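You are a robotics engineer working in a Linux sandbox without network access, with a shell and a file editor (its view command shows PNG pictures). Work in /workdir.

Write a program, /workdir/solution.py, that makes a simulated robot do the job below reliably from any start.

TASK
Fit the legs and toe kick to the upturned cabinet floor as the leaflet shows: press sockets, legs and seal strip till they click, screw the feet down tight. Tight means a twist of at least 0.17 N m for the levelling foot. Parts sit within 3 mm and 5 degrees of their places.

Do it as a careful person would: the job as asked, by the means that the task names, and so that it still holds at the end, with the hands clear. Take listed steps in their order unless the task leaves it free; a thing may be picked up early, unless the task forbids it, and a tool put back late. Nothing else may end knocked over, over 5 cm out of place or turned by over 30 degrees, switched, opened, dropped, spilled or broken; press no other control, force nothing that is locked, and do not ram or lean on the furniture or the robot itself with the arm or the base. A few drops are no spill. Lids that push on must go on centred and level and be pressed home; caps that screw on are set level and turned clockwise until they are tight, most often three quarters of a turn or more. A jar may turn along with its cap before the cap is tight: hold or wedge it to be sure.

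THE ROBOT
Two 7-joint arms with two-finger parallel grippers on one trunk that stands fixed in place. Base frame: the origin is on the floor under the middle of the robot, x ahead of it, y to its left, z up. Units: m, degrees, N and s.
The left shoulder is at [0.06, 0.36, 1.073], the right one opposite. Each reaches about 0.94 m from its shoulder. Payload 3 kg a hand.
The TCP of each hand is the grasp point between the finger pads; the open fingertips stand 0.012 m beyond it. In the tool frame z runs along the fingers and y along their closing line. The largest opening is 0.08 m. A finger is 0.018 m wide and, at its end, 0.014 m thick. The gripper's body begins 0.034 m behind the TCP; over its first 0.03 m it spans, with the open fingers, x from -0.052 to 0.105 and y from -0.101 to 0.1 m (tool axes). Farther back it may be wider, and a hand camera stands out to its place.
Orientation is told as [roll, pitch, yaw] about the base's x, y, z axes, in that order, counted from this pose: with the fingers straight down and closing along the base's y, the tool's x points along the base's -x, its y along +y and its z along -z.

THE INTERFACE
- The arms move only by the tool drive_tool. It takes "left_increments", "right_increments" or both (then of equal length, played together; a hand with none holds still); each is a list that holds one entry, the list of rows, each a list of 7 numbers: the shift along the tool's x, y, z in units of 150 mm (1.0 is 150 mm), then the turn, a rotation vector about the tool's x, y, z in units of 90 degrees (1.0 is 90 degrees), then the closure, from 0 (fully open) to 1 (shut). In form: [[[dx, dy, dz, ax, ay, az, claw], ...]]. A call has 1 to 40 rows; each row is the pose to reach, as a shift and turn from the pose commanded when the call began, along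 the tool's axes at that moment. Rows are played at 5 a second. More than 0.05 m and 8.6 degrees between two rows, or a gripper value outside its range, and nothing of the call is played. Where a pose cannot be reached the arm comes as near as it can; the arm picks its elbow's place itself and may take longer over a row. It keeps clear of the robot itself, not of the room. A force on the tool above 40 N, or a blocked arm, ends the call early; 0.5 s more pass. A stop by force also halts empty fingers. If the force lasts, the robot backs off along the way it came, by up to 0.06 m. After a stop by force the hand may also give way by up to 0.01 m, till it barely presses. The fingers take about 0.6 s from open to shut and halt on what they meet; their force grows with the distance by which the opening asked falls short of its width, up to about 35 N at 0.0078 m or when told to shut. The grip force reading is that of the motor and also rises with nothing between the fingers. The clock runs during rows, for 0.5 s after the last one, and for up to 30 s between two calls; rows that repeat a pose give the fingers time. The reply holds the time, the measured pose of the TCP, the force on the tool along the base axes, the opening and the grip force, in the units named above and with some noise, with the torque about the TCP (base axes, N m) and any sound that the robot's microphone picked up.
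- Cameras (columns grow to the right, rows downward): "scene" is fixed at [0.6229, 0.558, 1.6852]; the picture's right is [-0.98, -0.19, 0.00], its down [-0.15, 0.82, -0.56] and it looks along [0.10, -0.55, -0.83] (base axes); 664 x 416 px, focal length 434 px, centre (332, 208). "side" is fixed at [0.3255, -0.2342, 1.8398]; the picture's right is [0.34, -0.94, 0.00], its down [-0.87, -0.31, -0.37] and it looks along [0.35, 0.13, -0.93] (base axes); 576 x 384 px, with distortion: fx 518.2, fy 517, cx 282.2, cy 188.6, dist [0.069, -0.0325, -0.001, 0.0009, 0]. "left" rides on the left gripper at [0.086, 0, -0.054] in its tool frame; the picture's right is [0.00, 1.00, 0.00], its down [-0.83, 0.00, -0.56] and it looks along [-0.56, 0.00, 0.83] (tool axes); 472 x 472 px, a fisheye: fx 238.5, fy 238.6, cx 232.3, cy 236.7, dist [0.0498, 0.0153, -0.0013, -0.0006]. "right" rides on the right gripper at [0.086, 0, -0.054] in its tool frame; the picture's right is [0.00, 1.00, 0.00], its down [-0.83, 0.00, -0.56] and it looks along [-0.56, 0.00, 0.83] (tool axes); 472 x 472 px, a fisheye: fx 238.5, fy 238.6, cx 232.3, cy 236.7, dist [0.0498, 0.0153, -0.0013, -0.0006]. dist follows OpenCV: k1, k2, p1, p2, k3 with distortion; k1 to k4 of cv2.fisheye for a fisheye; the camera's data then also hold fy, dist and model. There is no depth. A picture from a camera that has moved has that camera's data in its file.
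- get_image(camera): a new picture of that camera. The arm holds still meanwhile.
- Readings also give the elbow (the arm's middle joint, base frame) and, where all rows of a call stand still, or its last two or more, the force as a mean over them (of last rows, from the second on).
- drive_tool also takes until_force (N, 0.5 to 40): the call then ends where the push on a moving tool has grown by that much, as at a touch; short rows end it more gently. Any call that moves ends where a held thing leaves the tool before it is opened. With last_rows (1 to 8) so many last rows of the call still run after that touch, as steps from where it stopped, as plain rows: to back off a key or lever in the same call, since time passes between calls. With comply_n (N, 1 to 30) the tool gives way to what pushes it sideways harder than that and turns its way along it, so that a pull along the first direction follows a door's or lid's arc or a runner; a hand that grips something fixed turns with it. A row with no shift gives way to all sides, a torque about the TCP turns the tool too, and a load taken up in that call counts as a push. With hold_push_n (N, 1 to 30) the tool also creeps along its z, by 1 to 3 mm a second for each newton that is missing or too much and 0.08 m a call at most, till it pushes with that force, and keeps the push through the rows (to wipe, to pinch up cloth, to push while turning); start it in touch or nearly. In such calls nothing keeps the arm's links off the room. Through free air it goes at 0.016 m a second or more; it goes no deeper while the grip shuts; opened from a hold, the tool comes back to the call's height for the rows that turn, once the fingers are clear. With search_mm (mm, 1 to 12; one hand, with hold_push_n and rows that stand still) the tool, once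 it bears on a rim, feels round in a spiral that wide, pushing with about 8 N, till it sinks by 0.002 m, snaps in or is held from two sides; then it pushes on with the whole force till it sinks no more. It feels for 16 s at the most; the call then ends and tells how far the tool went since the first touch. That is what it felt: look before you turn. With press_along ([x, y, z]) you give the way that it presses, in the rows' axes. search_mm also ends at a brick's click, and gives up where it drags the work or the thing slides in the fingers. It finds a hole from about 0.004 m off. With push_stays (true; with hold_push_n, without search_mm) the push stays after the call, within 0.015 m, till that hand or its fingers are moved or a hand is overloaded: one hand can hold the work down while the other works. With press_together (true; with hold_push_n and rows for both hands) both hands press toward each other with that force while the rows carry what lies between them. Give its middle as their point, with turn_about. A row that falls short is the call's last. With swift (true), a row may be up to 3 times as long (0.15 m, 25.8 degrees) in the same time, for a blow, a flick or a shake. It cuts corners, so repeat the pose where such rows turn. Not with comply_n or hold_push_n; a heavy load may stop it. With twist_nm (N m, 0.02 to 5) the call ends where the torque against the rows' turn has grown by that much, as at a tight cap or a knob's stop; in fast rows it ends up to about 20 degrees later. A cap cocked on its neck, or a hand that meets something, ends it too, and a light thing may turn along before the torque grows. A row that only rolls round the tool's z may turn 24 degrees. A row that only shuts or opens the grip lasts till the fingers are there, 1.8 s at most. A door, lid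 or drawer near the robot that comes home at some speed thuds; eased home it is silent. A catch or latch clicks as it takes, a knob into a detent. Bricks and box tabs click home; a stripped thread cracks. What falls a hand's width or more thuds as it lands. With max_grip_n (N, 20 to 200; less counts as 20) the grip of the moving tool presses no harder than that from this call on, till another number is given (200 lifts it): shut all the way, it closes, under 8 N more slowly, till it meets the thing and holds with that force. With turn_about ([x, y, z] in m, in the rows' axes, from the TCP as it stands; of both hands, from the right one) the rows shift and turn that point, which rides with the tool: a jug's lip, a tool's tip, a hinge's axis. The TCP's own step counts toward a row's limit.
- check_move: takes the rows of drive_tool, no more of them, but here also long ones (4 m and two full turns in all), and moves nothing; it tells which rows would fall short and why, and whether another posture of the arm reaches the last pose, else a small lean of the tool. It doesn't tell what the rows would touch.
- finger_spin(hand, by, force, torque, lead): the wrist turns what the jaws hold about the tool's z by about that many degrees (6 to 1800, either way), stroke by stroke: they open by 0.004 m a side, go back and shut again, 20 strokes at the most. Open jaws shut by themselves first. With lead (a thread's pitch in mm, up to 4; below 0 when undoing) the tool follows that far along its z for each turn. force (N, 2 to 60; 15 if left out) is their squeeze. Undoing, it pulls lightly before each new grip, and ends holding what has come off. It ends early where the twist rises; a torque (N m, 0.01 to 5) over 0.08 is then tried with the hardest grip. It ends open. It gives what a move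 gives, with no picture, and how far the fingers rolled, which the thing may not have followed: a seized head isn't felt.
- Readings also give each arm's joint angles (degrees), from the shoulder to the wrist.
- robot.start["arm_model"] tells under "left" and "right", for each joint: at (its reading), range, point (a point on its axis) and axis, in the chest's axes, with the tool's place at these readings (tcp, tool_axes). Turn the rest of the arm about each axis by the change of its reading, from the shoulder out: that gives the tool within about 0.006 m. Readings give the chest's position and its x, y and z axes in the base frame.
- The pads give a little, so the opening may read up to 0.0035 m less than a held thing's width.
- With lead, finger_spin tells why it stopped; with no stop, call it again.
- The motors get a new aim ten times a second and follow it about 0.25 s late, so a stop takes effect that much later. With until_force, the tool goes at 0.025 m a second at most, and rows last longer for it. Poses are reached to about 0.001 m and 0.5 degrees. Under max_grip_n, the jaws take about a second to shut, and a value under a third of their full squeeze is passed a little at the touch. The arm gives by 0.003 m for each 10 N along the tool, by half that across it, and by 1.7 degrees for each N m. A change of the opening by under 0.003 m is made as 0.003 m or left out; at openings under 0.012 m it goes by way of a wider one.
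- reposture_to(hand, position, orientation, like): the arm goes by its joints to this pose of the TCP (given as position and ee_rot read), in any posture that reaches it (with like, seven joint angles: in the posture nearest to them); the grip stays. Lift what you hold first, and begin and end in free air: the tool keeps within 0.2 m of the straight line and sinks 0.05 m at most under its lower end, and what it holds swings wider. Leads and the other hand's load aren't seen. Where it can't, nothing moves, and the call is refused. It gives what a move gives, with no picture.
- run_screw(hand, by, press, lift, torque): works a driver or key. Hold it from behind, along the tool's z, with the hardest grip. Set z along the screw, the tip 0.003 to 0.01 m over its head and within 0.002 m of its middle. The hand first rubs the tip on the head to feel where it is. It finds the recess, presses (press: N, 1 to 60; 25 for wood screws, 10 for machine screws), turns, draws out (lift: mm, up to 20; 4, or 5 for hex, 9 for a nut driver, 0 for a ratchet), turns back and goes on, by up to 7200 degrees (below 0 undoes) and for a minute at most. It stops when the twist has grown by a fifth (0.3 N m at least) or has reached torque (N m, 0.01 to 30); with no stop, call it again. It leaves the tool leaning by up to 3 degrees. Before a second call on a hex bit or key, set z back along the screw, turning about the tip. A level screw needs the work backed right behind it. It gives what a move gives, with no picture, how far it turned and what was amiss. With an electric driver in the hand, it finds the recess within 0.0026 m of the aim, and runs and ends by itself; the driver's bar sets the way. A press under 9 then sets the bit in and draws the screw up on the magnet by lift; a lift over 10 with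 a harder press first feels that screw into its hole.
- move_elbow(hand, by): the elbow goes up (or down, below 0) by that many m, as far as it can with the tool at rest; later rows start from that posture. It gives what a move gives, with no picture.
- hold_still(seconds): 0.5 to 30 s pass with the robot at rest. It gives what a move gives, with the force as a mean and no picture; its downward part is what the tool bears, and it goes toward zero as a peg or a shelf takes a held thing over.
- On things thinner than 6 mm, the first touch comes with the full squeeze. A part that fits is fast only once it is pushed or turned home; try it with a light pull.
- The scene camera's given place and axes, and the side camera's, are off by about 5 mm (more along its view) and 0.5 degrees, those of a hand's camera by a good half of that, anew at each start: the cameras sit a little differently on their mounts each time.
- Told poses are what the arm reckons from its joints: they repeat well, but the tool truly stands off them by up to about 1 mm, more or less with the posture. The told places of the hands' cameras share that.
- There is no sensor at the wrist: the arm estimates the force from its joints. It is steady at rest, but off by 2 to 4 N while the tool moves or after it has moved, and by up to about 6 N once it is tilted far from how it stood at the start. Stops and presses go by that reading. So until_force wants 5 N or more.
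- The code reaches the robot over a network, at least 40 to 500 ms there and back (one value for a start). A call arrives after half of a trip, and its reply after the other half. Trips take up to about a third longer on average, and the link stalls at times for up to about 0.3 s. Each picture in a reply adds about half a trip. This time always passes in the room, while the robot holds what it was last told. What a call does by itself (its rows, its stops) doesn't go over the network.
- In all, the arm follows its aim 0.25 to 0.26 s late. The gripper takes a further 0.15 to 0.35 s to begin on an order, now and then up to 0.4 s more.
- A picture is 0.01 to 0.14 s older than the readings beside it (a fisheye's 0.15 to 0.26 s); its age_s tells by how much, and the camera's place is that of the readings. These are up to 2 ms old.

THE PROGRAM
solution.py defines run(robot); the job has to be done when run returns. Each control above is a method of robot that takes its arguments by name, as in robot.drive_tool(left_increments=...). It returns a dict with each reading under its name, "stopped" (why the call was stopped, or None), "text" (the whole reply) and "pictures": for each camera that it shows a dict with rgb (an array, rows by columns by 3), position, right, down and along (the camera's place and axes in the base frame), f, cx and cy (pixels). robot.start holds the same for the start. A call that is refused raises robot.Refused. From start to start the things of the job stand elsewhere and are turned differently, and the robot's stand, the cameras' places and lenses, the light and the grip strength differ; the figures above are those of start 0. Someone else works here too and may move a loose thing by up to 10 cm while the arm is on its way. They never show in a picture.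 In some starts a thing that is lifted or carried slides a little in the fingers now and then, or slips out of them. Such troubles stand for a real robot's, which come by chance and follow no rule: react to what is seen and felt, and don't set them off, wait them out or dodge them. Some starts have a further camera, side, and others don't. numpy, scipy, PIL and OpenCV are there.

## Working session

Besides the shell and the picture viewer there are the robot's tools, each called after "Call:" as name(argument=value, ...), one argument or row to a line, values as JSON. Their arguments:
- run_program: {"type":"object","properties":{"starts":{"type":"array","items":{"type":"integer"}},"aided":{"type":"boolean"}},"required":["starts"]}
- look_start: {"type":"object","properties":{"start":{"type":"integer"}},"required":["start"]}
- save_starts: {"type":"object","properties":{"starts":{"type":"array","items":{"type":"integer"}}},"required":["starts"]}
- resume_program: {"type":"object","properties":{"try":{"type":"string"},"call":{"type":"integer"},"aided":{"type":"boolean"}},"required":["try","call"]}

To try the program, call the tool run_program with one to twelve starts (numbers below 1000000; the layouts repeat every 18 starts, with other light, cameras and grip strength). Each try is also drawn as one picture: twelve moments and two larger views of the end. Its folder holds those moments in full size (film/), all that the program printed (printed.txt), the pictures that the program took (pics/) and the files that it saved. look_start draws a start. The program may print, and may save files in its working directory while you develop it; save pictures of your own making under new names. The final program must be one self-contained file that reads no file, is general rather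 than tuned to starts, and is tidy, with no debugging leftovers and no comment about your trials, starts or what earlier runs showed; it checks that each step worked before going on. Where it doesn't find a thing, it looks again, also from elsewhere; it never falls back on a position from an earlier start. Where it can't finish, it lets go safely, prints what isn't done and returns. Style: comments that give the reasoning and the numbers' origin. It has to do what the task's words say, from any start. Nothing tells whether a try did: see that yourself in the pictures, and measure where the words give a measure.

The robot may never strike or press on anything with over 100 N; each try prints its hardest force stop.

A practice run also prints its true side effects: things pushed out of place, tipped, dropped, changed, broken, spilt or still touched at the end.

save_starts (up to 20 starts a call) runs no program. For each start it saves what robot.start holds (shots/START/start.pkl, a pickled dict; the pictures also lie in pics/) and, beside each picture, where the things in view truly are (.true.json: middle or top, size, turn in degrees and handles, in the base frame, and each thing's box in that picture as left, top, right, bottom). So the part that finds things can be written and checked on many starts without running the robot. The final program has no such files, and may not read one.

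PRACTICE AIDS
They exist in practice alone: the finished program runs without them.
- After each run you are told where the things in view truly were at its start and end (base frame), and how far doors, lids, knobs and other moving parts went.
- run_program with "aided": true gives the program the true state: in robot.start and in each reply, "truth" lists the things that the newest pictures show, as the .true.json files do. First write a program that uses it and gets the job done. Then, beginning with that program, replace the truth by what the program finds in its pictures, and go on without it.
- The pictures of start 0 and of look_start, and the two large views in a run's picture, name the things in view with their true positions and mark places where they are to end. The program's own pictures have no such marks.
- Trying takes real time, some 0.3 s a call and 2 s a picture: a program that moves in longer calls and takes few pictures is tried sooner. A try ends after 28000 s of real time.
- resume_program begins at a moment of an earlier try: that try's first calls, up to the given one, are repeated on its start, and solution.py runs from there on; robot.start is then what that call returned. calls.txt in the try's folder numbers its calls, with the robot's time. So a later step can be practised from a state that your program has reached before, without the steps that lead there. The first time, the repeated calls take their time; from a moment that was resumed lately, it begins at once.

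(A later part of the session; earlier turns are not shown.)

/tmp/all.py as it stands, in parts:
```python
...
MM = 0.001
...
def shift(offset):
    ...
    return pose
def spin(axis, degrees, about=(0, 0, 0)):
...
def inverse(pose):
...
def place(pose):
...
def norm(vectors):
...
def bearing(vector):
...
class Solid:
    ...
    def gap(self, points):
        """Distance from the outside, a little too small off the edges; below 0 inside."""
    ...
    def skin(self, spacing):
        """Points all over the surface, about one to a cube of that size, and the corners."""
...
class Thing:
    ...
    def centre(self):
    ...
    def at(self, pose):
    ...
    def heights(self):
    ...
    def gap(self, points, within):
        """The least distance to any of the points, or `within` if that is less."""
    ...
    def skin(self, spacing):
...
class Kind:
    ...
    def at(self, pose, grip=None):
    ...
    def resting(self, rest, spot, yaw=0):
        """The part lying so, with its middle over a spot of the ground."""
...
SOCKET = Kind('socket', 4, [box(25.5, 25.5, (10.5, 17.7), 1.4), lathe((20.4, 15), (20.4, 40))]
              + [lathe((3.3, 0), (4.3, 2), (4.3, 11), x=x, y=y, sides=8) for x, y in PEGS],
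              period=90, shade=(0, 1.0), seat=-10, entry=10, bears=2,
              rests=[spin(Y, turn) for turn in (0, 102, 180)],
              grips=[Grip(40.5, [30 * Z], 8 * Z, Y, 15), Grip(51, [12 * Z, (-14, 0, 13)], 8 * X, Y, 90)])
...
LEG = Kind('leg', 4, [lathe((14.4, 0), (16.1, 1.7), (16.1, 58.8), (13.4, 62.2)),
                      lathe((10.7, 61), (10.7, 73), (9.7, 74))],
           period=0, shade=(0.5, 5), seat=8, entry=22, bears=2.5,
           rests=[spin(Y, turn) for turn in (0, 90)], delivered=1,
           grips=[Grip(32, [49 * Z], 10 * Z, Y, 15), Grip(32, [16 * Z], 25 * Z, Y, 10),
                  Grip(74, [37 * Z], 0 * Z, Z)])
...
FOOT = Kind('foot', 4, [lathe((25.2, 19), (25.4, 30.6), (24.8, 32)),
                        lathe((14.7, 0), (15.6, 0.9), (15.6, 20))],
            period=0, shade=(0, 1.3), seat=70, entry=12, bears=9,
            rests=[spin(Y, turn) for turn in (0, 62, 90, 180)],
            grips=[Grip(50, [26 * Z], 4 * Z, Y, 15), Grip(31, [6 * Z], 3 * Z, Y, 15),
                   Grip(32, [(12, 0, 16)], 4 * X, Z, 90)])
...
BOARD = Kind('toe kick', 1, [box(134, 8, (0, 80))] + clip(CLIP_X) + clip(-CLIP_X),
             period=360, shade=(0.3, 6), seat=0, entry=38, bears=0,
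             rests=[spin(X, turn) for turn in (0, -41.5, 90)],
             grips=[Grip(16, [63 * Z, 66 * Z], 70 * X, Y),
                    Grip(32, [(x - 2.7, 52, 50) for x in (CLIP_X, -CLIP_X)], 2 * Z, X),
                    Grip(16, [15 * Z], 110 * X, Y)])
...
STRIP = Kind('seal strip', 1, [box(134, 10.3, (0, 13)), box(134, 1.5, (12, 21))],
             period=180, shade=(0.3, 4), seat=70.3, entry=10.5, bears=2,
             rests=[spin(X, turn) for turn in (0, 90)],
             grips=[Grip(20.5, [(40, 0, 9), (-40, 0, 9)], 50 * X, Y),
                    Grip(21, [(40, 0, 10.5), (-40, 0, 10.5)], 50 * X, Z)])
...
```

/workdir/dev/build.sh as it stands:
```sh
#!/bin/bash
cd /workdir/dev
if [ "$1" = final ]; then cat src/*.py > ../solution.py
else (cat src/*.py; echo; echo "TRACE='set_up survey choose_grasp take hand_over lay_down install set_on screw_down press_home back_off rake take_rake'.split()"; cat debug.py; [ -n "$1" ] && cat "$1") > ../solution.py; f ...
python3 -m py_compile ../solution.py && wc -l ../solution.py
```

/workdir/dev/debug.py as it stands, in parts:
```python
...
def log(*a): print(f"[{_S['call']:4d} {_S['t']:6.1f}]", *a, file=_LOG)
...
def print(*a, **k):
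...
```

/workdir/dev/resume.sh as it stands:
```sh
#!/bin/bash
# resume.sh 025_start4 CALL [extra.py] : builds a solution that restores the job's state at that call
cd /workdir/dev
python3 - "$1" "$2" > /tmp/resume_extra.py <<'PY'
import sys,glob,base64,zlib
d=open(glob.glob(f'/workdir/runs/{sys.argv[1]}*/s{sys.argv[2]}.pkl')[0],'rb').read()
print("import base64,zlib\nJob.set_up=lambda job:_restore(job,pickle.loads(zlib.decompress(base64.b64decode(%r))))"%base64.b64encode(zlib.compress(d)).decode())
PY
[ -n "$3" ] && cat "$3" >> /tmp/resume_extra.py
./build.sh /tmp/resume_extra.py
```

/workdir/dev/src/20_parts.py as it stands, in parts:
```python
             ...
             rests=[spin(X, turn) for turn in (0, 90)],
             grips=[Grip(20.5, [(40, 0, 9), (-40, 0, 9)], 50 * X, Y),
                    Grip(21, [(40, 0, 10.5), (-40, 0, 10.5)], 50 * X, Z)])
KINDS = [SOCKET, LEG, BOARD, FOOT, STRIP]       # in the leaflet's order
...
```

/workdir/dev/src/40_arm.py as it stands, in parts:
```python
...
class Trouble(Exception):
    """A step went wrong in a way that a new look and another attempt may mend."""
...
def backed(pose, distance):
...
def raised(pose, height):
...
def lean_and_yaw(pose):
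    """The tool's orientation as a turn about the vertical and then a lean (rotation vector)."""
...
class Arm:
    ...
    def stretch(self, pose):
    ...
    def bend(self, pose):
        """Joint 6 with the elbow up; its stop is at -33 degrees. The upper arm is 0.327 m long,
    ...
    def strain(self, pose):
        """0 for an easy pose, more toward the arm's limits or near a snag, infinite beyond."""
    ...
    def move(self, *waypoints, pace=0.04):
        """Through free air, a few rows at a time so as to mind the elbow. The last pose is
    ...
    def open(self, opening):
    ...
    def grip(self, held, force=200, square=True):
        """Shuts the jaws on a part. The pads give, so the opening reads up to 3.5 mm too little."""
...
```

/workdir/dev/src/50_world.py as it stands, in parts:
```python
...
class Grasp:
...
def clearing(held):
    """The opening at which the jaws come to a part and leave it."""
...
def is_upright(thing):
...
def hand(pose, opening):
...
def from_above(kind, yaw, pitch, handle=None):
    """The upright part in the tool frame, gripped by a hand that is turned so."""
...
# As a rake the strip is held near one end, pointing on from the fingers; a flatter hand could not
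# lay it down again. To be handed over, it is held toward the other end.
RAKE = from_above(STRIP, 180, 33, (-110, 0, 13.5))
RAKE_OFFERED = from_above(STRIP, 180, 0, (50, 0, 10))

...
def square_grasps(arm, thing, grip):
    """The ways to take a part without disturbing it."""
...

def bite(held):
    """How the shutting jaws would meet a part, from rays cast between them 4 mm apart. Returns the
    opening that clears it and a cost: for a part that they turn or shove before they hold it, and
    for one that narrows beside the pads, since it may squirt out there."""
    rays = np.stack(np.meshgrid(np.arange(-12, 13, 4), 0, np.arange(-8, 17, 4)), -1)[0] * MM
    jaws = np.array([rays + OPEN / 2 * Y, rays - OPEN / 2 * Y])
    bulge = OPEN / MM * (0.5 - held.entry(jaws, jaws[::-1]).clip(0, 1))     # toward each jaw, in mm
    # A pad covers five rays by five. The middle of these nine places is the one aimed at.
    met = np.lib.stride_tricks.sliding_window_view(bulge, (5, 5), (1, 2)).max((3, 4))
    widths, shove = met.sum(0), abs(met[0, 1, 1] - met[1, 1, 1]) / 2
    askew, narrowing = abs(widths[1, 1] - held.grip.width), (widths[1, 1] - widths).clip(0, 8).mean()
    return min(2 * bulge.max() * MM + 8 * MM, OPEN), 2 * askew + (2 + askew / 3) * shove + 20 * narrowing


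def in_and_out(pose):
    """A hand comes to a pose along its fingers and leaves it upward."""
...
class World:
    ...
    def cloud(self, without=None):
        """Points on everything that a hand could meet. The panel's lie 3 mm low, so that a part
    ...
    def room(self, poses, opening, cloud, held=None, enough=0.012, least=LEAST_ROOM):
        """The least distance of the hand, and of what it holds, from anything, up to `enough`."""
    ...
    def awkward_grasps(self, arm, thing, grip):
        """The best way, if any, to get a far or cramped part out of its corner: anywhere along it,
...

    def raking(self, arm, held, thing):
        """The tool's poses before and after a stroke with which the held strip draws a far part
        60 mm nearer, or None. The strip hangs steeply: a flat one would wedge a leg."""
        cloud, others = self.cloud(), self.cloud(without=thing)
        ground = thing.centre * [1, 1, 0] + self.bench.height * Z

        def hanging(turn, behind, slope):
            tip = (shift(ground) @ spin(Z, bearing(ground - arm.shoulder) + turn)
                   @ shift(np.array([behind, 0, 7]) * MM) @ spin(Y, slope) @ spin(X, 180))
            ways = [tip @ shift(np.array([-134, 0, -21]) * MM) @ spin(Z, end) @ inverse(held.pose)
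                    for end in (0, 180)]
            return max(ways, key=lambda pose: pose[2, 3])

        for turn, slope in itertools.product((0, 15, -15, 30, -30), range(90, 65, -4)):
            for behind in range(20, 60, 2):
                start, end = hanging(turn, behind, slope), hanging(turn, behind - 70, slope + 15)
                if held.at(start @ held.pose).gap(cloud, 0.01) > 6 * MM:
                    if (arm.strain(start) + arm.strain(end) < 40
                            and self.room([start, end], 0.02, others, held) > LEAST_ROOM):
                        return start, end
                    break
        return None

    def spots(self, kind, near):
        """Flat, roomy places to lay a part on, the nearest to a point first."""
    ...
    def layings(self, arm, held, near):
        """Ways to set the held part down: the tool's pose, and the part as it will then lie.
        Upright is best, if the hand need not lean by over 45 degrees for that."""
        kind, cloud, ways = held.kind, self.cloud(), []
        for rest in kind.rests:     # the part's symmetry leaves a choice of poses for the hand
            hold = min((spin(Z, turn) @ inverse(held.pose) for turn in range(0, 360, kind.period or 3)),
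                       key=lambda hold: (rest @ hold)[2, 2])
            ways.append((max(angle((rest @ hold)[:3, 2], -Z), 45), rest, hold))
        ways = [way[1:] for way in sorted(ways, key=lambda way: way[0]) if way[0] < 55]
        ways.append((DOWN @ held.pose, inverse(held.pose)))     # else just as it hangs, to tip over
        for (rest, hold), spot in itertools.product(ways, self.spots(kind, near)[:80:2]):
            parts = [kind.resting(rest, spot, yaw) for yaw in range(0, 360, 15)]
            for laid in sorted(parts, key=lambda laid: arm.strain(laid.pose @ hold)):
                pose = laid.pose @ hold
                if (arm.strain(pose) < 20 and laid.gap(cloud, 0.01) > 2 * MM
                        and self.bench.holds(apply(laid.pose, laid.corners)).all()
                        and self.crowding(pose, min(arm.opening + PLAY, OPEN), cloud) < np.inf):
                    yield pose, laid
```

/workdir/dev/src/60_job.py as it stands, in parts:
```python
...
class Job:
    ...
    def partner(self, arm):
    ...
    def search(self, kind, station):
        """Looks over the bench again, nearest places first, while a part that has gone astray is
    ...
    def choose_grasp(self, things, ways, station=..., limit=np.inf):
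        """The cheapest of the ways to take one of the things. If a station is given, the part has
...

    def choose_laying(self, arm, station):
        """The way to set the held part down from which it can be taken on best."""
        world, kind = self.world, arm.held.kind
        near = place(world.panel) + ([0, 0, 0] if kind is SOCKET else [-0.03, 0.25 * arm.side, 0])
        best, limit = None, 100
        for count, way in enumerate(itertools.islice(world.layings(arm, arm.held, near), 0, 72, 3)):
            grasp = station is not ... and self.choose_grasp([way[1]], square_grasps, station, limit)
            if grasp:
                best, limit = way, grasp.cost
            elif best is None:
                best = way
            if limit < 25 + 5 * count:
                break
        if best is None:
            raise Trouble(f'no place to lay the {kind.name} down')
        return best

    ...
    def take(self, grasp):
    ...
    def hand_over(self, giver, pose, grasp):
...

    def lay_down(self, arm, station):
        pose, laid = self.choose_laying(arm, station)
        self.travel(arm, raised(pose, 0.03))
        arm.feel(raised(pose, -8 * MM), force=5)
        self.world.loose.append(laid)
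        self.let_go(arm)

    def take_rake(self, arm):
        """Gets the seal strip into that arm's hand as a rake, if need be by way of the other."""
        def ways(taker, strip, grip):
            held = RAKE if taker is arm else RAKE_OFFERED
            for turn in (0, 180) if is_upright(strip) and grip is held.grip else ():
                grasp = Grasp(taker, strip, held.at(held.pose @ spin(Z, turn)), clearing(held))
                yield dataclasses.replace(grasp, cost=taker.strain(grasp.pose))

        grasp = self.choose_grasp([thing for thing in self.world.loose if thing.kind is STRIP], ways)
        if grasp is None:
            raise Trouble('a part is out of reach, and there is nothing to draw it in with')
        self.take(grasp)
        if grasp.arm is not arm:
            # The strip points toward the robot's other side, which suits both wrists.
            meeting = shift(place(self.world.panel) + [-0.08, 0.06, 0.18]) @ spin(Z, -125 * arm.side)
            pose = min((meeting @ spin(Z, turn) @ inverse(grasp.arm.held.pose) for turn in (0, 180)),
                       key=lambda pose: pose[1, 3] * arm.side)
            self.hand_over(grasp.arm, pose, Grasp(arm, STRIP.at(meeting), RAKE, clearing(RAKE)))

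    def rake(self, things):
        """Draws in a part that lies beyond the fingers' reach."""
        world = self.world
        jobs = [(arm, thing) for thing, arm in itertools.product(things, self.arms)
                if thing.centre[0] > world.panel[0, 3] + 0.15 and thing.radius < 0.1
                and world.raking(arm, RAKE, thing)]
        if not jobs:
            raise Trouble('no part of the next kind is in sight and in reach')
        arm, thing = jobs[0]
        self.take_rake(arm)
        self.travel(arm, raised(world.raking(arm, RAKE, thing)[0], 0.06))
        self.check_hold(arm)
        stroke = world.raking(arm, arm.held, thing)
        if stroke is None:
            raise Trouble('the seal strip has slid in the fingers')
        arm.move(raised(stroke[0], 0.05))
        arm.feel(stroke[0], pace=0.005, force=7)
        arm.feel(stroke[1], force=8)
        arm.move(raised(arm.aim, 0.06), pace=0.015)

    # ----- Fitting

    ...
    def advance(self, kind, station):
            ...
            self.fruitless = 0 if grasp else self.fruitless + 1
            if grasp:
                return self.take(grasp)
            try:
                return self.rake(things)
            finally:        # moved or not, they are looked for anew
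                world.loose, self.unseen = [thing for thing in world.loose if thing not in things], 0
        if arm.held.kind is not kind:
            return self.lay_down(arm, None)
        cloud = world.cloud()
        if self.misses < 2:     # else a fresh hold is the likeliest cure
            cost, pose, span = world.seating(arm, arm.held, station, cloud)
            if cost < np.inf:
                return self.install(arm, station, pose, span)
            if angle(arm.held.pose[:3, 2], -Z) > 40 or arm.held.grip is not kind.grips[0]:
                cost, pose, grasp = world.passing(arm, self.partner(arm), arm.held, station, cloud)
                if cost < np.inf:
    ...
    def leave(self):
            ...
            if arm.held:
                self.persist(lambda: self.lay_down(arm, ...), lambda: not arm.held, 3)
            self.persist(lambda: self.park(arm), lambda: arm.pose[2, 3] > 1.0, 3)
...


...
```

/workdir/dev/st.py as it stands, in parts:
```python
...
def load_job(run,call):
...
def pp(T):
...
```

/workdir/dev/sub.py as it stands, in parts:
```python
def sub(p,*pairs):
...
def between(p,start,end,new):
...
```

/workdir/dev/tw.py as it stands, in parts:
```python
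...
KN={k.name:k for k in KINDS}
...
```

```bash
cd /workdir/dev && cat tw.py | head -20; cat > t52.py <<'E'
from st import *
import time
for run,call,kind,xy in (('030_start31',359,LEG,(959,229,-12)),('030_start31',359,LEG,(980,300,70)),('030_start31',359,LEG,(900,220,80)),('030_start32',274,LEG,(967,276,0)),('030_start31',359,FOOT,(970,-300,0)),('030_start31',359,FOOT,(1000,-400,0)),('030_start31',359,SOCKET,(990,360,0))):
    job=load_job(run,call); w=job.world
    t=kind.resting(kind.rests[kind.delivered],np.array([xy[0]*MM,xy[1]*MM,w.bench.height]),xy[2]); w.loose.append(t)
    for arm in job.arms:
        t0=time.time(); r=w.raking(arm,RAKE,t)
        if r: print(kind.name,xy,arm.name,[(pp(p),round(arm.stretch(p),3),round(arm.bend(p)),round(arm.strain(p))) for p in r],round(arm.bend(raised(r[0],.06))),round(time.time()-t0,1))
        else: print(kind.name,xy,arm.name,None,round(time.time()-t0,1))
for arm in job.arms:
    g=job.partner(arm)
    meeting = shift(place(w.panel) + [-0.08, 0.06, 0.18]) @ spin(Z, -125 * arm.side)
    pose = min((meeting @ spin(Z, turn) @ inverse(RAKE_OFFERED.pose) for turn in (0, 180)), key=lambda pose: pose[1, 3] * arm.side)
    tk=meeting@inverse(RAKE.pose)
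    print(arm.name,'giver',pp(pose),g.strain(pose),'taker',pp(tk),arm.strain(tk),[hand(backed(tk,d),0.035).gap(hand(pose,0.035).skin(6*MM),0.2) for d in (0,.05,.11)])
print(hand(inverse(RAKE.pose),0.035).heights(), hand(inverse(RAKE.pose),0.035).gap(STRIP.at(np.eye(4)).skin(3*MM),.02))
E
./build.sh; python3 t52.py 2>&1 | cut -c1-260
```

```text
from lib import *
KN={k.name:k for k in KINDS}
def unth(t,held=False):
    if not t: return None
    k=KN[t[0]]
    return k.at(t[1],k.grips[min(t[2],len(k.grips)-1)] if len(t)>2 else None)
def load_world(d):
    w=pickle.load(open(d+'/world.pkl','rb'))
    b=Bench.__new__(Bench); b.panel=w['panel']; b.height=b.panel[2,3]-0.018; b.low,b.high=w['low'],w['high']
    W=World(b,Thing(LEAFLET,w['leaflet'])); W.clutter=w['clutter']; W.loose=[unth(t) for t in w['loose']]
    return W
def vload(d,n):
    r=pickle.load(open(f'{d}/v{n:03d}.pkl','rb')); v=View(r['pic'],r['mount'],r['pose'],r['opening']); v.r=r
    mk=lambda L:[unth(t) for t in L or []]
    v.loose,v.fitted=mk(r['loose']),mk(r['fitted']); v.held=r['held'] and unth(r['held'],True).at(r['pose']@r['held'][1])
    return v
def plot_world(W,out='/workdir/v/a.png'):
    im=np.full((620,1250,3),255,np.uint8)
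    f=lambda p:(int((0.65-p[1])*1000),int((1.08-p[0])*1000))
    c=W.cloud(); c=c[np.argsort(c[:,2])]
2129 ../solution.py
leg (959, 229, -12) left [('[974.9  226.68 972.05] lean [ -9.37 -64.32] yaw -8.3', np.float64(0.706), -5, 14), ('[969.2  227.51 971.48] lean [ -7.21 -49.48] yaw -8.3', np.float64(0.705), 14, 12)] -2 0.4
leg (959, 229, -12) right None 0.3
leg (980, 300, 70) left [('[976.08 300.26 972.05] lean [ -4.23 -64.86] yaw -3.7', np.float64(0.699), -7, 8), ('[970.33 300.63 971.48] lean [ -3.25 -49.89] yaw -3.7', np.float64(0.698), 12, 7)] -4 0.0
leg (980, 300, 70) right None 0.4
leg (900, 220, 80) left [('[927.97 215.34 973.84] lean [ -9.37 -56.22] yaw -9.5', np.float64(0.661), -5, 1), ('[921.59 216.4  964.33] lean [ -6.9  -41.43] yaw -9.5', np.float64(0.67), 15, 1)] -1 0.0
leg (900, 220, 80) right None 0.3
leg (967, 276, 0) left [('[983.   274.52 971.85] lean [ -5.99 -64.72] yaw -5.3', np.float64(0.708), -4, 16), ('[977.26 275.05 971.28] lean [ -4.61 -49.79] yaw -5.3', np.float64(0.707), 15, 15)] -1 0.0
leg (967, 276, 0) right None 0.4
foot (970, -300, 0) left None 0.3
foot (970, -300, 0) right [('[ 976.06 -299.6   972.05] lean [  4.28 -64.86] yaw 3.8', np.float64(0.7), -7, 8), ('[ 970.31 -299.98  971.48] lean [  3.29 -49.89] yaw 3.8', np.float64(0.698), 12, 7)] -4 0.0
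foot (1000, -400, 0) left None 0.3
foot (1000, -400, 0) right [('[ 976.39 -399.    965.51] lean [ -3.1  -72.93] yaw -2.4', np.float64(0.706), -16, 14), ('[ 970.09 -398.73  973.88] lean [ -2.47 -57.95] yaw -2.4', np.float64(0.692), 0, 3)] -14 0.0
socket (990, 360, 0) left [('[977.1  360.   969.37] lean [  0. -69.] yaw 0.0', np.float64(0.701), -12, 9), ('[971.23 360.   973.28] lean [  0. -54.] yaw 0.0', np.float64(0.694), 6, 4)] -9 0.0
socket (990, 360, 0) right None 0.4
left giver [579.67 -66.63 932.55] lean [0. 0.] yaw 55.0 0.3240975090534742 taker [672.62  66.11 935.45] lean [-27.03  18.93] yaw 55.0 5.8149459474169 [np.float64(0.009283235701934525), np.float64(0.02337281073819282), np.float64(0.07114128444217678)]
right giver [579.67  15.28 932.55] lean [0. 0.] yaw -55.0 0.3926284784100569 taker [ 672.62 -117.45  935.45] lean [27.03 18.93] yaw -55.0 4.788455829095842 [np.float64(0.009283235701934511), np.float64(0.023372810738192792), np.float64(0.07114128444217678)]
(np.float64(0.0012598812153423056), np.float64(0.2608420359763269)) 0.007199999999999998
```

```bash
cd /workdir/dev && sed -i 's/RAKE_OFFERED = from_above(STRIP, 180, 0, (50, 0, 10))/RAKE_OFFERED = from_above(STRIP, 180, 0, (65, 0, 10))/' src/50_world.py && ./resume.sh 030_start31 359
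```

```text
2131 ../solution.py
```

Call:
resume_program(
  try="030_start31",
  call=359,
  aided=true,
)

```text
start 31: the program ran to its end; ended at 943 s after 42 calls; force stops 0; side effects: none; picture: runs/036_start31/film.png
truly, at the start (base frame, m): toe kick board middle [0.693, -0.401, 0.76], turned -175.0 degrees; leg socket middle [0.758, 0.143, 0.74], turned -165.0 degrees; leg socket middle [0.586, 0.119, 0.74], turned 83.0 degrees; leg socket middle [0.707, 0.345, 0.74], turned 164.0 degrees; leg socket middle [0.566, 0.216, 0.74], turned 173.0 degrees; cabinet leg middle [0.665, 0.109, 0.736], turned 104.0 degrees; cabinet leg middle [0.67, 0.242, 0.736], turned 50.0 degrees; cabinet leg middle [0.792, 0.31, 0.736], turned 64.0 degrees; cabinet leg middle [0.935, 0.294, 0.736], turned 67.0 degrees; levelling foot middle [0.595, -0.29, 0.736], turned -98.0 degrees; levelling foot middle [0.673, -0.299, 0.736], turned -85.0 degrees; levelling foot middle [0.756, -0.292, 0.736], turned -67.0 degrees; levelling foot middle [0.884, -0.381, 0.736], turned -136.0 degrees; floor seal strip middle [0.704, -0.489, 0.73], turned -174.0 degrees; door plank middle [0.655, 0.428, 0.732], turned 0.0 degrees; cabinet floor panel middle [0.688, -0.085, 0.729], turned -90.0 degrees
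truly, at the end (base frame, m): toe kick board middle [0.693, -0.401, 0.76], turned -175.0 degrees; leg socket middle [0.644, 0.009, 0.748], turned 180.0 degrees; leg socket middle [0.774, -0.181, 0.748], turned 90.0 degrees; leg socket middle [0.644, -0.181, 0.748], turned 180.0 degrees; leg socket middle [0.774, 0.009, 0.748], turned 180.0 degrees; cabinet leg middle [0.774, 0.009, 0.783], turned -60.0 degrees; cabinet leg middle [0.774, -0.181, 0.783], turned 59.0 degrees; cabinet leg middle [0.644, 0.009, 0.783], turned -1.0 degrees; cabinet leg middle [0.959, 0.229, 0.736], turned -12.0 degrees; levelling foot middle [0.595, -0.29, 0.736], turned -98.0 degrees; levelling foot middle [0.673, -0.299, 0.736], turned -85.0 degrees; levelling foot middle [0.756, -0.292, 0.736], turned -67.0 degrees; levelling foot middle [0.884, -0.381, 0.736], turned -136.0 degrees; floor seal strip middle [0.704, -0.489, 0.73], turned -174.0 degrees; door plank middle [0.655, 0.578, 0.732], turned 0.0 degrees; door plank middle [0.655, 0.503, 0.732], turned 0.0 degrees
Trouble: a part is out of reach, and there is nothing to draw it in with.
Trouble: a part is out of reach, and there is nothing to draw it in with.
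Trouble: a part is out of reach, and there is nothing to draw it in with.
Not done: leg, toe kick, foot, foot, foot, foot, seal strip.
```

```bash
cd /workdir/dev && python3 - <<'E'
from sub import sub, between
sub('src/50_world.py',
('''# lay it down again. To be handed over, it is held toward the other end.
''','''# lay it down again.
'''),('''RAKE_OFFERED = from_above(STRIP, 180, 0, (65, 0, 10))
''',''),
('''    def raking(self''','''    def offering(self, giver, taker, held):
        """The giver's pose and the taker's grasp for handing the strip over as a rake, or None.
        The strip then points toward the robot's other side, which suits both wrists."""
        meeting = shift(place(self.panel) + [-0.08, 0.06, 0.18]) @ spin(Z, -125 * taker.side)
        grasp = Grasp(taker, STRIP.at(meeting), RAKE, clearing(RAKE))
        takers = hand(grasp.pose, grasp.opening).skin(6 * MM)
        for turn in (0, 180):
            pose = meeting @ spin(Z, turn) @ inverse(held.pose)
            if giver.strain(pose) < np.inf and hand(pose, clearing(held)).gap(takers, 0.02) > 0.015:
                return pose, grasp
        return None

    def raking(self'''))
between('src/60_job.py','    def take_rake(','    def rake(','''    def take_rake(self, arm):
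        """Gets the seal strip into that arm's hand as a rake, if need be by way of the other."""
        def ways(taker, strip, grip):
            if taker is not arm:
                return [grasp for grasp in square_grasps(taker, strip, grip)
                        if self.world.offering(taker, arm, grasp.held)]
            grasps = [Grasp(arm, strip, RAKE.at(RAKE.pose @ spin(Z, turn)), clearing(RAKE)) for turn in (0, 180)]
            return [dataclasses.replace(grasp, cost=arm.strain(grasp.pose)) for grasp in grasps]

        strips = [thing for thing in self.world.loose if thing.kind is STRIP and is_upright(thing)]
        grasp = self.choose_grasp(strips, ways)
        if grasp is None:
            raise Trouble('a part is out of reach, and there is nothing to draw it in with')
        self.take(grasp)
        if grasp.arm is not arm:
            self.hand_over(grasp.arm, *self.world.offering(grasp.arm, arm, grasp.held))

''')
E
./build.sh; cat > t53.py <<'E'
from st import *
import time,re
for d in sorted(glob.glob('../runs/029_*')+glob.glob('../runs/030_*')):
    run=d.split('/')[-1]; L=open(d+'/log.txt').read(); out=[]
    for kind,arm in (('socket','left'),('leg','left'),('foot','right')):
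        m=re.search(r'\[ *(\d+) [^\]]*\] ADVANCE '+kind,L)
        if not m: continue
        job=load_job(run+'/../'+run[:-1] if 0 else run,int(m[1])); got=[]
        job.take=lambda g:got.append(g); job.hand_over=lambda *a:None
        try: job.take_rake(getattr(job,arm)); g=got[0]; out.append(f'{kind}:{g.arm.name[0]} {g.cost:.0f} lean {norm(lean_and_yaw(g.pose)[0]):.0f}')
        except Trouble: out.append(kind+':NONE')
    print(run,out)
E
python3 t53.py 2>&1 | cut -c1-200
```

```text
2138 ../solution.py
029_start18 ['socket:r 70 lean 10', 'leg:r 70 lean 10', 'foot:NONE']
029_start19 ['socket:NONE', 'leg:r 43 lean 10', 'foot:NONE']
029_start20 ['socket:r 44 lean 10', 'leg:r 44 lean 10', 'foot:NONE']
029_start21 ['socket:r 60 lean 10', 'leg:r 60 lean 10', 'foot:r 10 lean 33']
029_start22 []
029_start23 ['socket:NONE', 'leg:NONE']
029_start24 ['socket:r 44 lean 10', 'leg:r 44 lean 10', 'foot:NONE']
029_start25 ['socket:NONE', 'leg:NONE']
029_start26 ['socket:r 53 lean 10']
029_start27 ['socket:NONE', 'leg:NONE']
029_start28 ['socket:NONE', 'leg:NONE']
029_start29 ['socket:r 55 lean 10', 'leg:r 55 lean 10']
030_start31 ['socket:r 69 lean 10', 'leg:r 69 lean 10']
030_start32 ['socket:r 60 lean 10', 'leg:r 60 lean 10']
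030_start33 ['socket:NONE', 'leg:NONE', 'foot:NONE']
030_start34 ['socket:NONE', 'leg:NONE', 'foot:NONE']
030_start35 ['socket:NONE', 'leg:NONE', 'foot:r 9 lean 33']
030_start36 ['socket:NONE', 'leg:NONE', 'foot:NONE']
030_start37 ['socket:r 43 lean 10', 'leg:r 43 lean 10', 'foot:NONE']
030_start38 ['socket:r 44 lean 10', 'leg:r 44 lean 10', 'foot:NONE']
030_start39 ['socket:r 62 lean 10', 'leg:r 62 lean 10', 'foot:r 10 lean 33']
030_start40 ['socket:NONE', 'leg:NONE', 'foot:NONE']
030_start41 ['socket:NONE', 'leg:NONE', 'foot:NONE']
030_start42 ['socket:r 44 lean 10', 'leg:r 44 lean 10', 'foot:NONE']
```

```bash
cd /workdir/dev && cat > t54.py <<'E'
from st import *
import time,re
ims=[]
for d in sorted(glob.glob('../runs/030_*')):
    run=d.split('/')[-1]; L=open(d+'/log.txt').read(); out=[]
    m=re.search(r'\[ *(\d+) [^\]]*\] ADVANCE leg',L); job=load_job(run,int(m[1])); w=job.world
    s=[t for t in w.loose if t.kind is STRIP][0]; b=[t for t in w.loose if t.kind is BOARD][0]
    g=job.choose_grasp([s],square_grasps)
    print(run,'strip',(s.centre*1000).round(),round(bearing(s.pose[:,0])),'board',(place(b.pose)*1000).round(),round(bearing(b.pose[:,0])),g and (pp(g.pose),round(g.cost)))
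    m=re.search(r'\[ *(\d+) [^\]]*\] ADVANCE foot',L)
    if m:
        job=load_job(run,int(m[1])); w=job.world; s=[t for t in w.loose if t.kind is STRIP][0]
        for turn in (0,180):
            g=Grasp(job.right,s,RAKE.at(RAKE.pose@spin(Z,turn)),clearing(RAKE))
            print('      direct',pp(g.pose),round(job.right.strain(g.pose),1),round(job.right.stretch(g.pose),3),round(job.right.bend(g.pose)),'room',round(w.room(in_and_out(g.pose),g.opening,w.cloud(without=s))*1000,1))
E
python3 t54.py 2>&1 | cut -c1-200; cd /workdir; python3 - <<'E'
import cv2,glob,numpy as np
fs=[glob.glob(f'/workdir/shots/{i}/pics/*right.png')[0] for i in (0,15,16,17,4,5) if glob.glob(f'/workdir/shots/{i}/pics/*right.png')]
print(len(fs))
E
```

```text
030_start31 strip [ 704. -489.  731.] 6 board [ 691. -377.  721.] -175 ('[ 664.45 -493.05  734.8 ] lean [0. 0.] yaw 6.1', 58)
030_start32 strip [ 762. -480.  731.] 3 board [ 698. -363.  721.] 178 ('[ 722.   -481.81  734.6 ] lean [0. 0.] yaw -177.1', 33)
030_start33 strip [ 741. -482.  731.] 0 board [ 670. -397.  720.] -4 None
      direct [ 629.78 -483.1   736.95] lean [  0.08 -33.  ] yaw -179.9 inf 0.449 -26 room 12.0
      direct [ 853.86 -482.57  736.95] lean [-0.08 33.  ] yaw 0.1 inf 0.849 103 room -8.5
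030_start34 strip [ 678. -441.  731.] 1 board [ 667. -345.  720.] -179 None
      direct [ 565.84 -443.23  736.95] lean [  0.71 -32.99] yaw -178.8 inf 0.388 -36 room 12.0
      direct [ 789.88 -438.38  736.95] lean [-0.71 32.99] yaw 1.2 inf 0.781 102 room 12.0
030_start35 strip [ 810. -493.  731.] 172 board [ 835. -360.  720.] 175 ('[ 848.75 -498.53  735.58] lean [-1.47 -9.89] yaw -8.5', 17)
      direct [ 921.18 -509.53  736.85] lean [ 4.85 32.64] yaw -8.5 inf 0.92 104 room -74.4
      direct [ 699.53 -476.6   736.85] lean [ -4.85 -32.64] yaw 171.5 8.7 0.509 -19 room 12.0
030_start36 strip [ 700. -489.  731.] 171 board [ 691. -365.  720.] -180 ('[ 738.84 -494.93  735.68] lean [-1.54 -9.88] yaw -8.9', 29)
      direct [ 810.65 -505.73  736.95] lean [ 5.08 32.61] yaw -8.9 inf 0.812 103 room 4.5
      direct [ 589.24 -471.23  736.95] lean [ -5.08 -32.61] yaw 171.1 inf 0.412 -33 room 12.0
030_start37 strip [ 679. -502.  731.] 0 board [ 774. -369.  720.] -179 ('[ 638.66 -502.61  735.68] lean [  0.05 -10.  ] yaw -179.7', 24)
      direct [ 566.55 -502.39  736.95] lean [  0.12 -33.  ] yaw -179.8 inf 0.4 -32 room 12.0
      direct [ 790.63 -501.55  736.95] lean [-0.12 33.  ] yaw 0.2 inf 0.789 102 room 12.0
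030_start38 strip [ 715. -489.  731.] 3 board [ 834. -430.  720.] -2 ('[ 674.34 -491.65  735.48] lean [ 0.6  -9.98] yaw -176.6', 26)
      direct [ 598.98 -495.91  736.75] lean [  1.86 -32.95] yaw -176.8 inf 0.426 -27 room 12.0
      direct [ 822.71 -483.28  736.75] lean [-1.86 32.95] yaw 3.2 inf 0.817 102 room -10.2
030_start39 strip [ 762. -482.  730.] 177 board [ 682. -362.  720.] -176 ('[ 722.29 -479.88  733.9 ] lean [0. 0.] yaw 176.5', 26)
      direct [ 874.08 -489.45  736.55] lean [ 2.03 32.94] yaw -3.5 inf 0.87 103 room -24.3
      direct [ 650.42 -475.67  736.55] lean [ -2.03 -32.94] yaw 176.5 10.1 0.466 -25 room 12.0
030_start40 strip [ 665. -491.  731.] 8 board [ 694. -378.  720.] 178 None
      direct [ 552.94 -507.09  736.95] lean [  4.83 -32.64] yaw -171.6 inf 0.392 -28 room 10.2
      direct [ 774.61 -474.28  736.95] lean [-4.83 32.64] yaw 8.4 inf 0.766 101 room 12.0
030_start41 strip [ 747. -547.  730.] -1 board [ 790. -458.  720.] 180 None
      direct [ 634.62 -545.03  736.65] lean [ -0.48 -33.  ] yaw 179.2 inf 0.469 -22 room 12.0
      direct [ 858.68 -548.3   736.65] lean [ 0.48 33.  ] yaw -0.8 inf 0.864 103 room 0.3
030_start42 strip [ 663. -471.  731.] -1 board [ 814. -375.  721.] -176 ('[ 623.07 -470.69  735.  ] lean [0. 0.] yaw 179.0', 12)
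      direct [ 551.04 -469.44  737.65] lean [ -0.57 -33.  ] yaw 179.0 inf 0.38 -36 room 12.0
      direct [ 775.09 -473.33  737.65] lean [ 0.57 33.  ] yaw -1.0 inf 0.77 102 room 12.0
6
```

```bash
cd /workdir/dev && cat t50.py | head -40; python3 t50.py 2>&1 | cut -c1-200 | tail -50
```

```text
# mover events: which take in the run, and from where to where
import pickle,glob,sys,re,numpy as np
h=lambda p:min(np.hypot(p[0]-0.06,p[1]-s) for s in (0.36,-0.36))
for run in sys.argv[1:]:
  for d in sorted(glob.glob(f'../runs/{run}*')):
    L=open(d+'/log.txt').read().split('\n'); n=0; out=[]
    V=[(r['call'],r['truth']) for r in (pickle.load(open(f,'rb')) for f in sorted(glob.glob(d+'/v*.pkl')))]
    for l in L:
        m=re.search(r'> take Grasp\((\w+) ([a-z ]+)\d*@\[\s*([-\d.]+)\s+([-\d.]+)',l)
        if m: n+=1; kind=m[2]; p=np.array([float(m[3]),float(m[4])])/1000; c0=int(l[1:5])
        if 'PRINT Trouble' in l and n and ('not where' in l or 'get hold' in l or 'met some' in l):
            c=int(l[1:5]); ok=lambda t:kind.split()[-1] in t['name'].split()[-1]+' '+('kick' if 'kick' in t['name'] else '') 
            old=[t for cc,T in V if cc<=c0 for t in T or [] if ok(t)]
            was=[t for t in old if np.linalg.norm(np.array(t['centre'][:2])-p)<0.01]
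            new=[t for cc,T in V if c-1<=cc<c+40 for t in T or [] if ok(t) and np.linalg.norm(np.array(t['centre'][:2])-p)<0.15 and t['foot_top_z'][0]<0.74 and all(np.linalg.norm(np.subtract(t['centre'],o['centre']))>0.008 for o in old)]
            if new and was:
                q=np.array(new[0]['centre'][:2]); out.append(f"#{n} {l.split()[-3]} {kind} r{h(p):.2f}>{h(q):.2f} d{((q-p)*1000).round().astype(int)} dyaw {(new[0]['yaw']-was[-1]['yaw']+180)%360-180:.0f}")
    print(d[8:],f'takes {n}',' | '.join(out))
```

```bash
cd /workdir/dev && python3 t50.py 02 030 031 2>&1 | grep "#" | cut -c1-200 | tail -50; python3 t50.py 02 030 2>&1 | wc -l
```

```text
5
```

```bash
cd /workdir/dev && python3 t50.py 025 026 027 028 029 030 031 2>&1 | cut -c1-200 | tail -70
```

```text
025_start4 takes 0 
026_start0 takes 0 
026_start1 takes 0 
027_start0 takes 0 
027_start2 takes 0 
027_start3 takes 0 
027_start5 takes 0 
027_start6 takes 0 
027_start7 takes 0 
028_start10 takes 17 #3 where socket r0.71>0.69 d[-9 82] dyaw -5
028_start11 takes 16 
028_start12 takes 16 
028_start13 takes 15 
028_start14 takes 18 
028_start15 takes 16 
028_start16 takes 17 #8 where leg r0.62>0.72 d[ 79 -66] dyaw -76
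028_start17 takes 18 
028_start5 takes 17 
028_start7 takes 14 
028_start8 takes 16 #13 of foot r0.61>0.67 d[ 60 -80] dyaw -1
028_start9 takes 18 
029_start18 takes 24 #19 where foot r0.83>0.78 d[-55 -46] dyaw -1
029_start19 takes 23 
029_start20 takes 21 
029_start21 takes 17 #6 where socket r0.63>0.70 d[70 11] dyaw 3
029_start22 takes 0 
029_start23 takes 13 
029_start24 takes 23 #1 where socket r0.75>0.82 d[71 52] dyaw -4
029_start25 takes 40 #21 the toe kick r0.66>0.60 d[-58  88] dyaw -1
029_start26 takes 27 
029_start27 takes 12 
029_start28 takes 14 
029_start29 takes 15 #7 where leg r0.75>0.71 d[-24  74] dyaw -114 | #12 where leg r0.63>0.63 d[-5 -7] dyaw 131
030_start31 takes 12 #9 of leg r0.66>0.68 d[22 -3] dyaw 8 | #12 where leg r0.88>0.91 d[ 24 -64] dyaw -79
030_start32 takes 8 #8 of leg r0.86>0.91 d[ 45 -44] dyaw 108
030_start33 takes 16 
030_start34 takes 16 #2 where socket r0.61>0.68 d[ 62 -21] dyaw 2
030_start35 takes 15 #8 where leg r0.84>0.78 d[-64  -3] dyaw 80
030_start36 takes 16 
030_start37 takes 15 
030_start38 takes 14 
030_start39 takes 16 
030_start40 takes 13 #13 of foot r0.88>0.88 d[-6 32] dyaw -3
030_start41 takes 16 
030_start42 takes 15 
031_start0 takes 2 
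031_start1 takes 1 
031_start10 takes 2 #2 where foot r0.85>0.78 d[-76  41] dyaw 1
031_start11 takes 3 
031_start13 takes 1 #1 where leg r0.88>0.91 d[37 71] dyaw 83
031_start14 takes 2 
031_start17 takes 0 
031_start3 takes 1 
031_start4 takes 1 
031_start6 takes 2 
031_start8 takes 1 
```

```bash
cd /workdir/dev && python3 - <<'E'
from sub import sub, between
between('src/50_world.py','    def offering(','    def raking(','')
sub('src/50_world.py',
('''def bite(held):''','''def rake_grasps(raker, arm, strip, grip):
    """The ways for one of the arms to take the seal strip as a rake."""
    if arm is raker and grip is RAKE.grip and is_upright(strip):
        for end in (0, 180):
            grasp = Grasp(arm, strip, RAKE.at(RAKE.pose @ spin(Z, end)), clearing(RAKE))
            grasp.cost = arm.strain(grasp.pose) + arm.strain(backed(grasp.pose, 0.13))
            yield grasp


def bite(held):'''))
between('src/60_job.py','    def take_rake(','    def rake(','''    def take_rake(self, arm):
        """Takes the seal strip as a rake. As a rule it has to be shifted for that, and if the toe
        kick hems it in, so has that."""
        def loose(kind):
            return [thing for thing in self.world.loose if thing.kind is kind]

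        ways = functools.partial(rake_grasps, arm)
        for _ in range(4):
            grasp = self.choose_grasp(loose(STRIP), ways)
            if grasp:
                return self.take(grasp)
            grasp = (self.choose_grasp(loose(STRIP), square_grasps)
                     or self.choose_grasp(loose(BOARD), square_grasps))
            if grasp is None or not loose(STRIP):
                break
            self.take(grasp)
            self.lay_down(grasp.arm, ways=ways if grasp.thing.kind is STRIP else square_grasps)
        raise Trouble('a part is out of reach, and there is nothing to draw it in with')

''')
sub('src/60_job.py',
('''    def choose_laying(self, arm, station):
        """The way to set the held part down from which it can be taken on best."""
        world, kind = self.world, arm.held.kind
        near = place(world.panel) + ([0, 0, 0] if kind is SOCKET else [-0.03, 0.25 * arm.side, 0])
''','''    def choose_laying(self, arm, station, ways):
        """The way to set the held part down from which it can be taken on best. Long parts find
        room on the left, whose parts are fitted first."""
        world, kind = self.world, arm.held.kind
        aside = 0.25 if arm.held.radius > 0.1 else 0.25 * arm.side
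        near = place(world.panel) + ([0, 0, 0] if kind is SOCKET else [-0.03, aside, 0])
'''),
('''grasp = station is not ... and self.choose_grasp([way[1]], square_grasps, station, limit)''','''grasp = self.choose_grasp([way[1]], ways, station, limit)'''),
('''    def lay_down(self, arm, station):
        pose, laid = self.choose_laying(arm, station)''','''    def lay_down(self, arm, station=..., ways=square_grasps):
        pose, laid = self.choose_laying(arm, station, ways)'''),
('''            return self.lay_down(arm, None)''','''            return self.lay_down(arm)'''),
('''self.lay_down(arm, ...)''','''self.lay_down(arm)'''),
('''        arm.move(raised(arm.aim, 0.06), pace=0.015)
''','''        arm.move(raised(arm.aim, 0.06), pace=0.015)
        self.fruitless = 0
'''))
E
./build.sh; cat > t53.py <<'E'
from st import *
import time,re
def fake(job,out):
    w=job.world
    def take(g):
        w.loose=[t for t in w.loose if t is not g.thing]; g.arm.held=g.held; g.arm.readings[g.arm.name+'_opening']=g.held.grip.width*MM; out.append(f'take {g.arm.name[0]} {g.thing.kind.name[:4]} {g.cost:.0f}')
    def lay(arm,station=...,ways=square_grasps):
        pose,laid=job.choose_laying(arm,station,ways); w.loose.append(laid); arm.held=None; out.append(f'lay {(laid.centre[:2]*1000).round().astype(int)} {bearing(laid.pose[:,0]):.0f}'+('' if is_upright(laid) else ' TILT'))
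    job.take,job.lay_down=take,lay
for d in sorted(glob.glob('../runs/030_*')+glob.glob('../runs/029_*'),reverse=True)[:int(sys.argv[1])]:
    run=d.split('/')[-1]; L=open(d+'/log.txt').read()
    for kind,arm in (('socket 3','left'),('leg 3','left'),('foot 3','right')):
        m=re.search(r'\[ *(\d+) [^\]]*\] ADVANCE '+kind,L)
        if not m: continue
        job=load_job(run,int(m[1])); out=[]; fake(job,out); a=getattr(job,arm); t0=time.time()
        if any(x.held for x in job.arms): continue
        # the last part of the kind lies far off
        K=KN[kind.split()[0]]; job.world.loose=[t for t in job.world.loose if t.kind is not K]
        try: job.take_rake(a); job.lay_down(a)
        except Trouble as e: out.append('FAIL '+str(e)[:20])
        print(run[4:],kind,' | '.join(out),f'{time.time()-t0:.0f}s',flush=True)
E
timeout 550 python3 t53.py 12 2>&1 | cut -c1-200
```

```text
2140 ../solution.py
start42 socket 3 take r seal 12 | lay [612 205] 60 | take l seal 2 | lay [592 205] 60 | take l seal 4 | lay [592 205] 60 1s
start42 leg 3 take r seal 12 | lay [652 165] 15 | take l seal 3 | lay [652 165] 30 0s
start42 foot 3 take r seal 2 | lay [652 165] 180 | take r seal 3 | lay [652 165] 150 0s
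start41 socket 3 take r toe  1 | lay [707 116] -30 | take r seal 13 | FAIL no place to lay the  1s
start41 leg 3 take r toe  1 | lay [707 116] -30 | take r seal 13 | FAIL no place to lay the  1s
start41 foot 3 take r seal 13 | lay [707 116] 15 | take r seal 4 | lay [707 116] -30 0s
start40 socket 3 take r toe  1 | lay [ 852 -355] -135 | take r seal 7 | lay [ 652 -435] 30 | take r seal 10 | lay [ 652 -435] 30 | take r seal 10 | lay [ 652 -435] 30 | FAIL a part is out of rea 3s
start40 leg 3 take r toe  1 | lay [652 165] -30 | take r seal 2 | FAIL no place to lay the  1s
start40 foot 3 take r seal 2 | lay [652 165] 180 | take r seal 3 | lay [652 165] 150 0s
start39 socket 3 take r seal 26 | lay [691 146] -150 | take l seal 3 | lay [691 186] 75 | take l seal 32 | lay [711 186] 75 1s
start39 leg 3 take r seal 26 | lay [651 166] -165 | take l seal 3 | lay [651 166] -150 0s
start39 foot 3 take r seal 21 | lay [651 166] 150 0s
start38 socket 3 take r seal 26 | lay [597 165] 120 | take l seal 2 | lay [697 225] 45 0s
start38 leg 3 take r seal 26 | lay [657 165] 30 | take l seal 12 | lay [657 165] 30 0s
start38 foot 3 take r seal 2 | lay [657 165] -165 | take r seal 3 | lay [657 165] 165 0s
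start37 socket 3 take r seal 24 | lay [677 124] 15 | take l seal 3 | lay [677 124] 0 1s
start37 leg 3 take r seal 24 | lay [657 164] 30 | take l seal 17 | lay [657 164] 30 0s
start37 foot 3 take r seal 2 | lay [657 164] 180 | take r seal 3 | lay [657 164] 165 0s
start36 socket 3 take r seal 29 | lay [652 124] 165 | take l seal 12 | lay [692 144] -165 1s
start36 leg 3 take r seal 29 | lay [652 144] 15 | take l seal 3 | lay [652 164] 30 0s
start36 foot 3 take r seal 2 | lay [652 164] 0 | take r seal 3 | lay [652 164] -30 0s
start35 socket 3 take r seal 17 | lay [652 145] 15 | take l seal 3 | lay [652 145] 15 0s
start35 leg 3 take r seal 17 | lay [652 165] 15 | take l seal 3 | lay [652 165] 30 0s
start35 foot 3 take r seal 17 | lay [652 165] 150 0s
start34 socket 3 take r toe  1 | FAIL no place to lay the  1s
start34 leg 3 take r toe  1 | lay [657 165] -30 | take r seal 2 | FAIL no place to lay the  1s
start34 foot 3 take r seal 2 | lay [657 165] 180 | take r seal 3 | lay [657 165] 165 0s
start33 socket 3 take r toe  1 | lay [697 186] 30 | take r seal 2 | lay [ 617 -374] 90 | take r seal 2 | lay [ 617 -374] 90 | take r seal 2 | lay [ 617 -374] 90 | FAIL a part is out of rea 2s
start33 leg 3 take r toe  1 | lay [657 166] 0 | take r seal 2 | FAIL no place to lay the  1s
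start33 foot 3 take r seal 2 | lay [657 166] 180 | take r seal 3 | lay [657 166] 165 0s
start32 socket 3 take r seal 33 | lay [617 225] 60 | take l seal 4 | lay [737 205] 0 | take l seal 30 | lay [737 205] 0 1s
start32 leg 3 take r seal 33 | lay [657 165] 15 | take l seal 3 | lay [657 165] 30 0s
start31 socket 3 take r seal 58 | FAIL no place to lay the  1s
start31 leg 3 take r seal 58 | lay [657 165] 30 | take l seal 16 | lay [657 165] 30 0s
```

```bash
cd /workdir/dev && cat > t55.py <<'E'
from st import *
import time,re
STRIP.grips[0].run=80*X
for run in sys.argv[1:]:
    d=glob.glob('../runs/'+run)[0]; L=open(d+'/log.txt').read()
    m=re.search(r'\[ *(\d+) [^\]]*\] ADVANCE leg',L); job=load_job(run,int(m[1])); w=job.world
    s=[t for t in w.loose if t.kind is STRIP][0]; b=[t for t in w.loose if t.kind is BOARD][0]
    if job.choose_grasp([s],square_grasps): print(run,'square'); continue
    t0=time.time(); g=w.awkward_grasps(job.right,s,STRIP.grips[0])
    print(run,'strip',(s.centre*1000).round(),round(bearing(s.pose[:,0])),'board',(place(b.pose)*1000).round(),round(bearing(b.pose[:,0])),g and (pp(g[0].pose),round(g[0].cost)),f'{time.time()-t0:.0f}s',flush=True)
E
(timeout 550 python3 t55.py 030_start33 030_start34 030_start40 030_start41 > /tmp/a1 2>&1 &  timeout 550 python3 t55.py 029_start18 029_start19 029_start20 029_start21 029_start25 029_start26 029_start27 029_start28 029_start29 > /tmp/a2 2>&1; wait); cat /tmp/a1 /tmp/a2 | cut -c1-200
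```

```text
030_start33 strip [ 741. -482.  731.] 0 board [ 670. -397.  720.] -4 ('[ 856.05 -481.68  736.82] lean [  0.07 -15.33] yaw 0.3', 5) 13s
030_start34 strip [ 678. -441.  731.] 1 board [ 667. -345.  720.] -179 ('[ 702.42 -447.23  745.25] lean [ 16.11 -25.06] yaw 1.4', 51) 19s
030_start40 strip [ 665. -491.  731.] 8 board [ 694. -378.  720.] 178 ('[ 650.32 -493.32  734.95] lean [0.14 0.08] yaw 4.2', 5) 24s
030_start41 strip [ 747. -547.  730.] -1 board [ 790. -458.  720.] 180 ('[ 626.93 -544.97  734.9 ] lean [-0.04 -2.52] yaw -0.8', 3) 18s
029_start18 square
029_start19 square
029_start20 square
029_start21 square
029_start25 strip [ 661. -477.  730.] 4 board [ 721. -430.  720.] 1 ('[ 556.24 -484.71  734.23] lean [ 0.01 -0.04] yaw 4.2', 2) 18s
Traceback (most recent call last):
  File "/workdir/dev/t55.py", line 6, in <module>
    m=re.search(r'\[ *(\d+) [^\]]*\] ADVANCE leg',L); job=load_job(run,int(m[1])); w=job.world
                                                                           ~^^^
TypeError: 'NoneType' object is not subscriptable
```

```bash
cd /workdir/dev && python3 - <<'E'
from sub import sub, between
between('src/60_job.py','    def take_rake(','    def rake(','''    def take_rake(self, arm):
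        """Takes the seal strip as a rake. As a rule it first has to be laid where that can be done."""
        ways = functools.partial(rake_grasps, arm)
        for _ in range(3):
            strips = [thing for thing in self.world.loose if thing.kind is STRIP]
            grasp = self.choose_grasp(strips, ways)
            if grasp:
                return self.take(grasp)
            grasp = self.choose_grasp(strips, square_grasps) or self.choose_grasp(strips, self.world.awkward_grasps)
            if grasp:
                self.take(grasp)
                self.lay_down(grasp.arm, ways=ways)
        raise Trouble('a part is out of reach, and there is nothing to draw it in with')

''')
sub('src/20_parts.py',('[(40, 0, 9), (-40, 0, 9)], 50 * X','[(40, 0, 9), (-40, 0, 9)], 80 * X'),('[(40, 0, 10.5), (-40, 0, 10.5)], 50 * X','[(40, 0, 10.5), (-40, 0, 10.5)], 80 * X'))
sub('src/50_world.py',('self.spots(kind, near)[:80:2]','self.spots(kind, near)[::2]'))
E
./resume.sh 030_start31 359
```

```text
2137 ../solution.py
```

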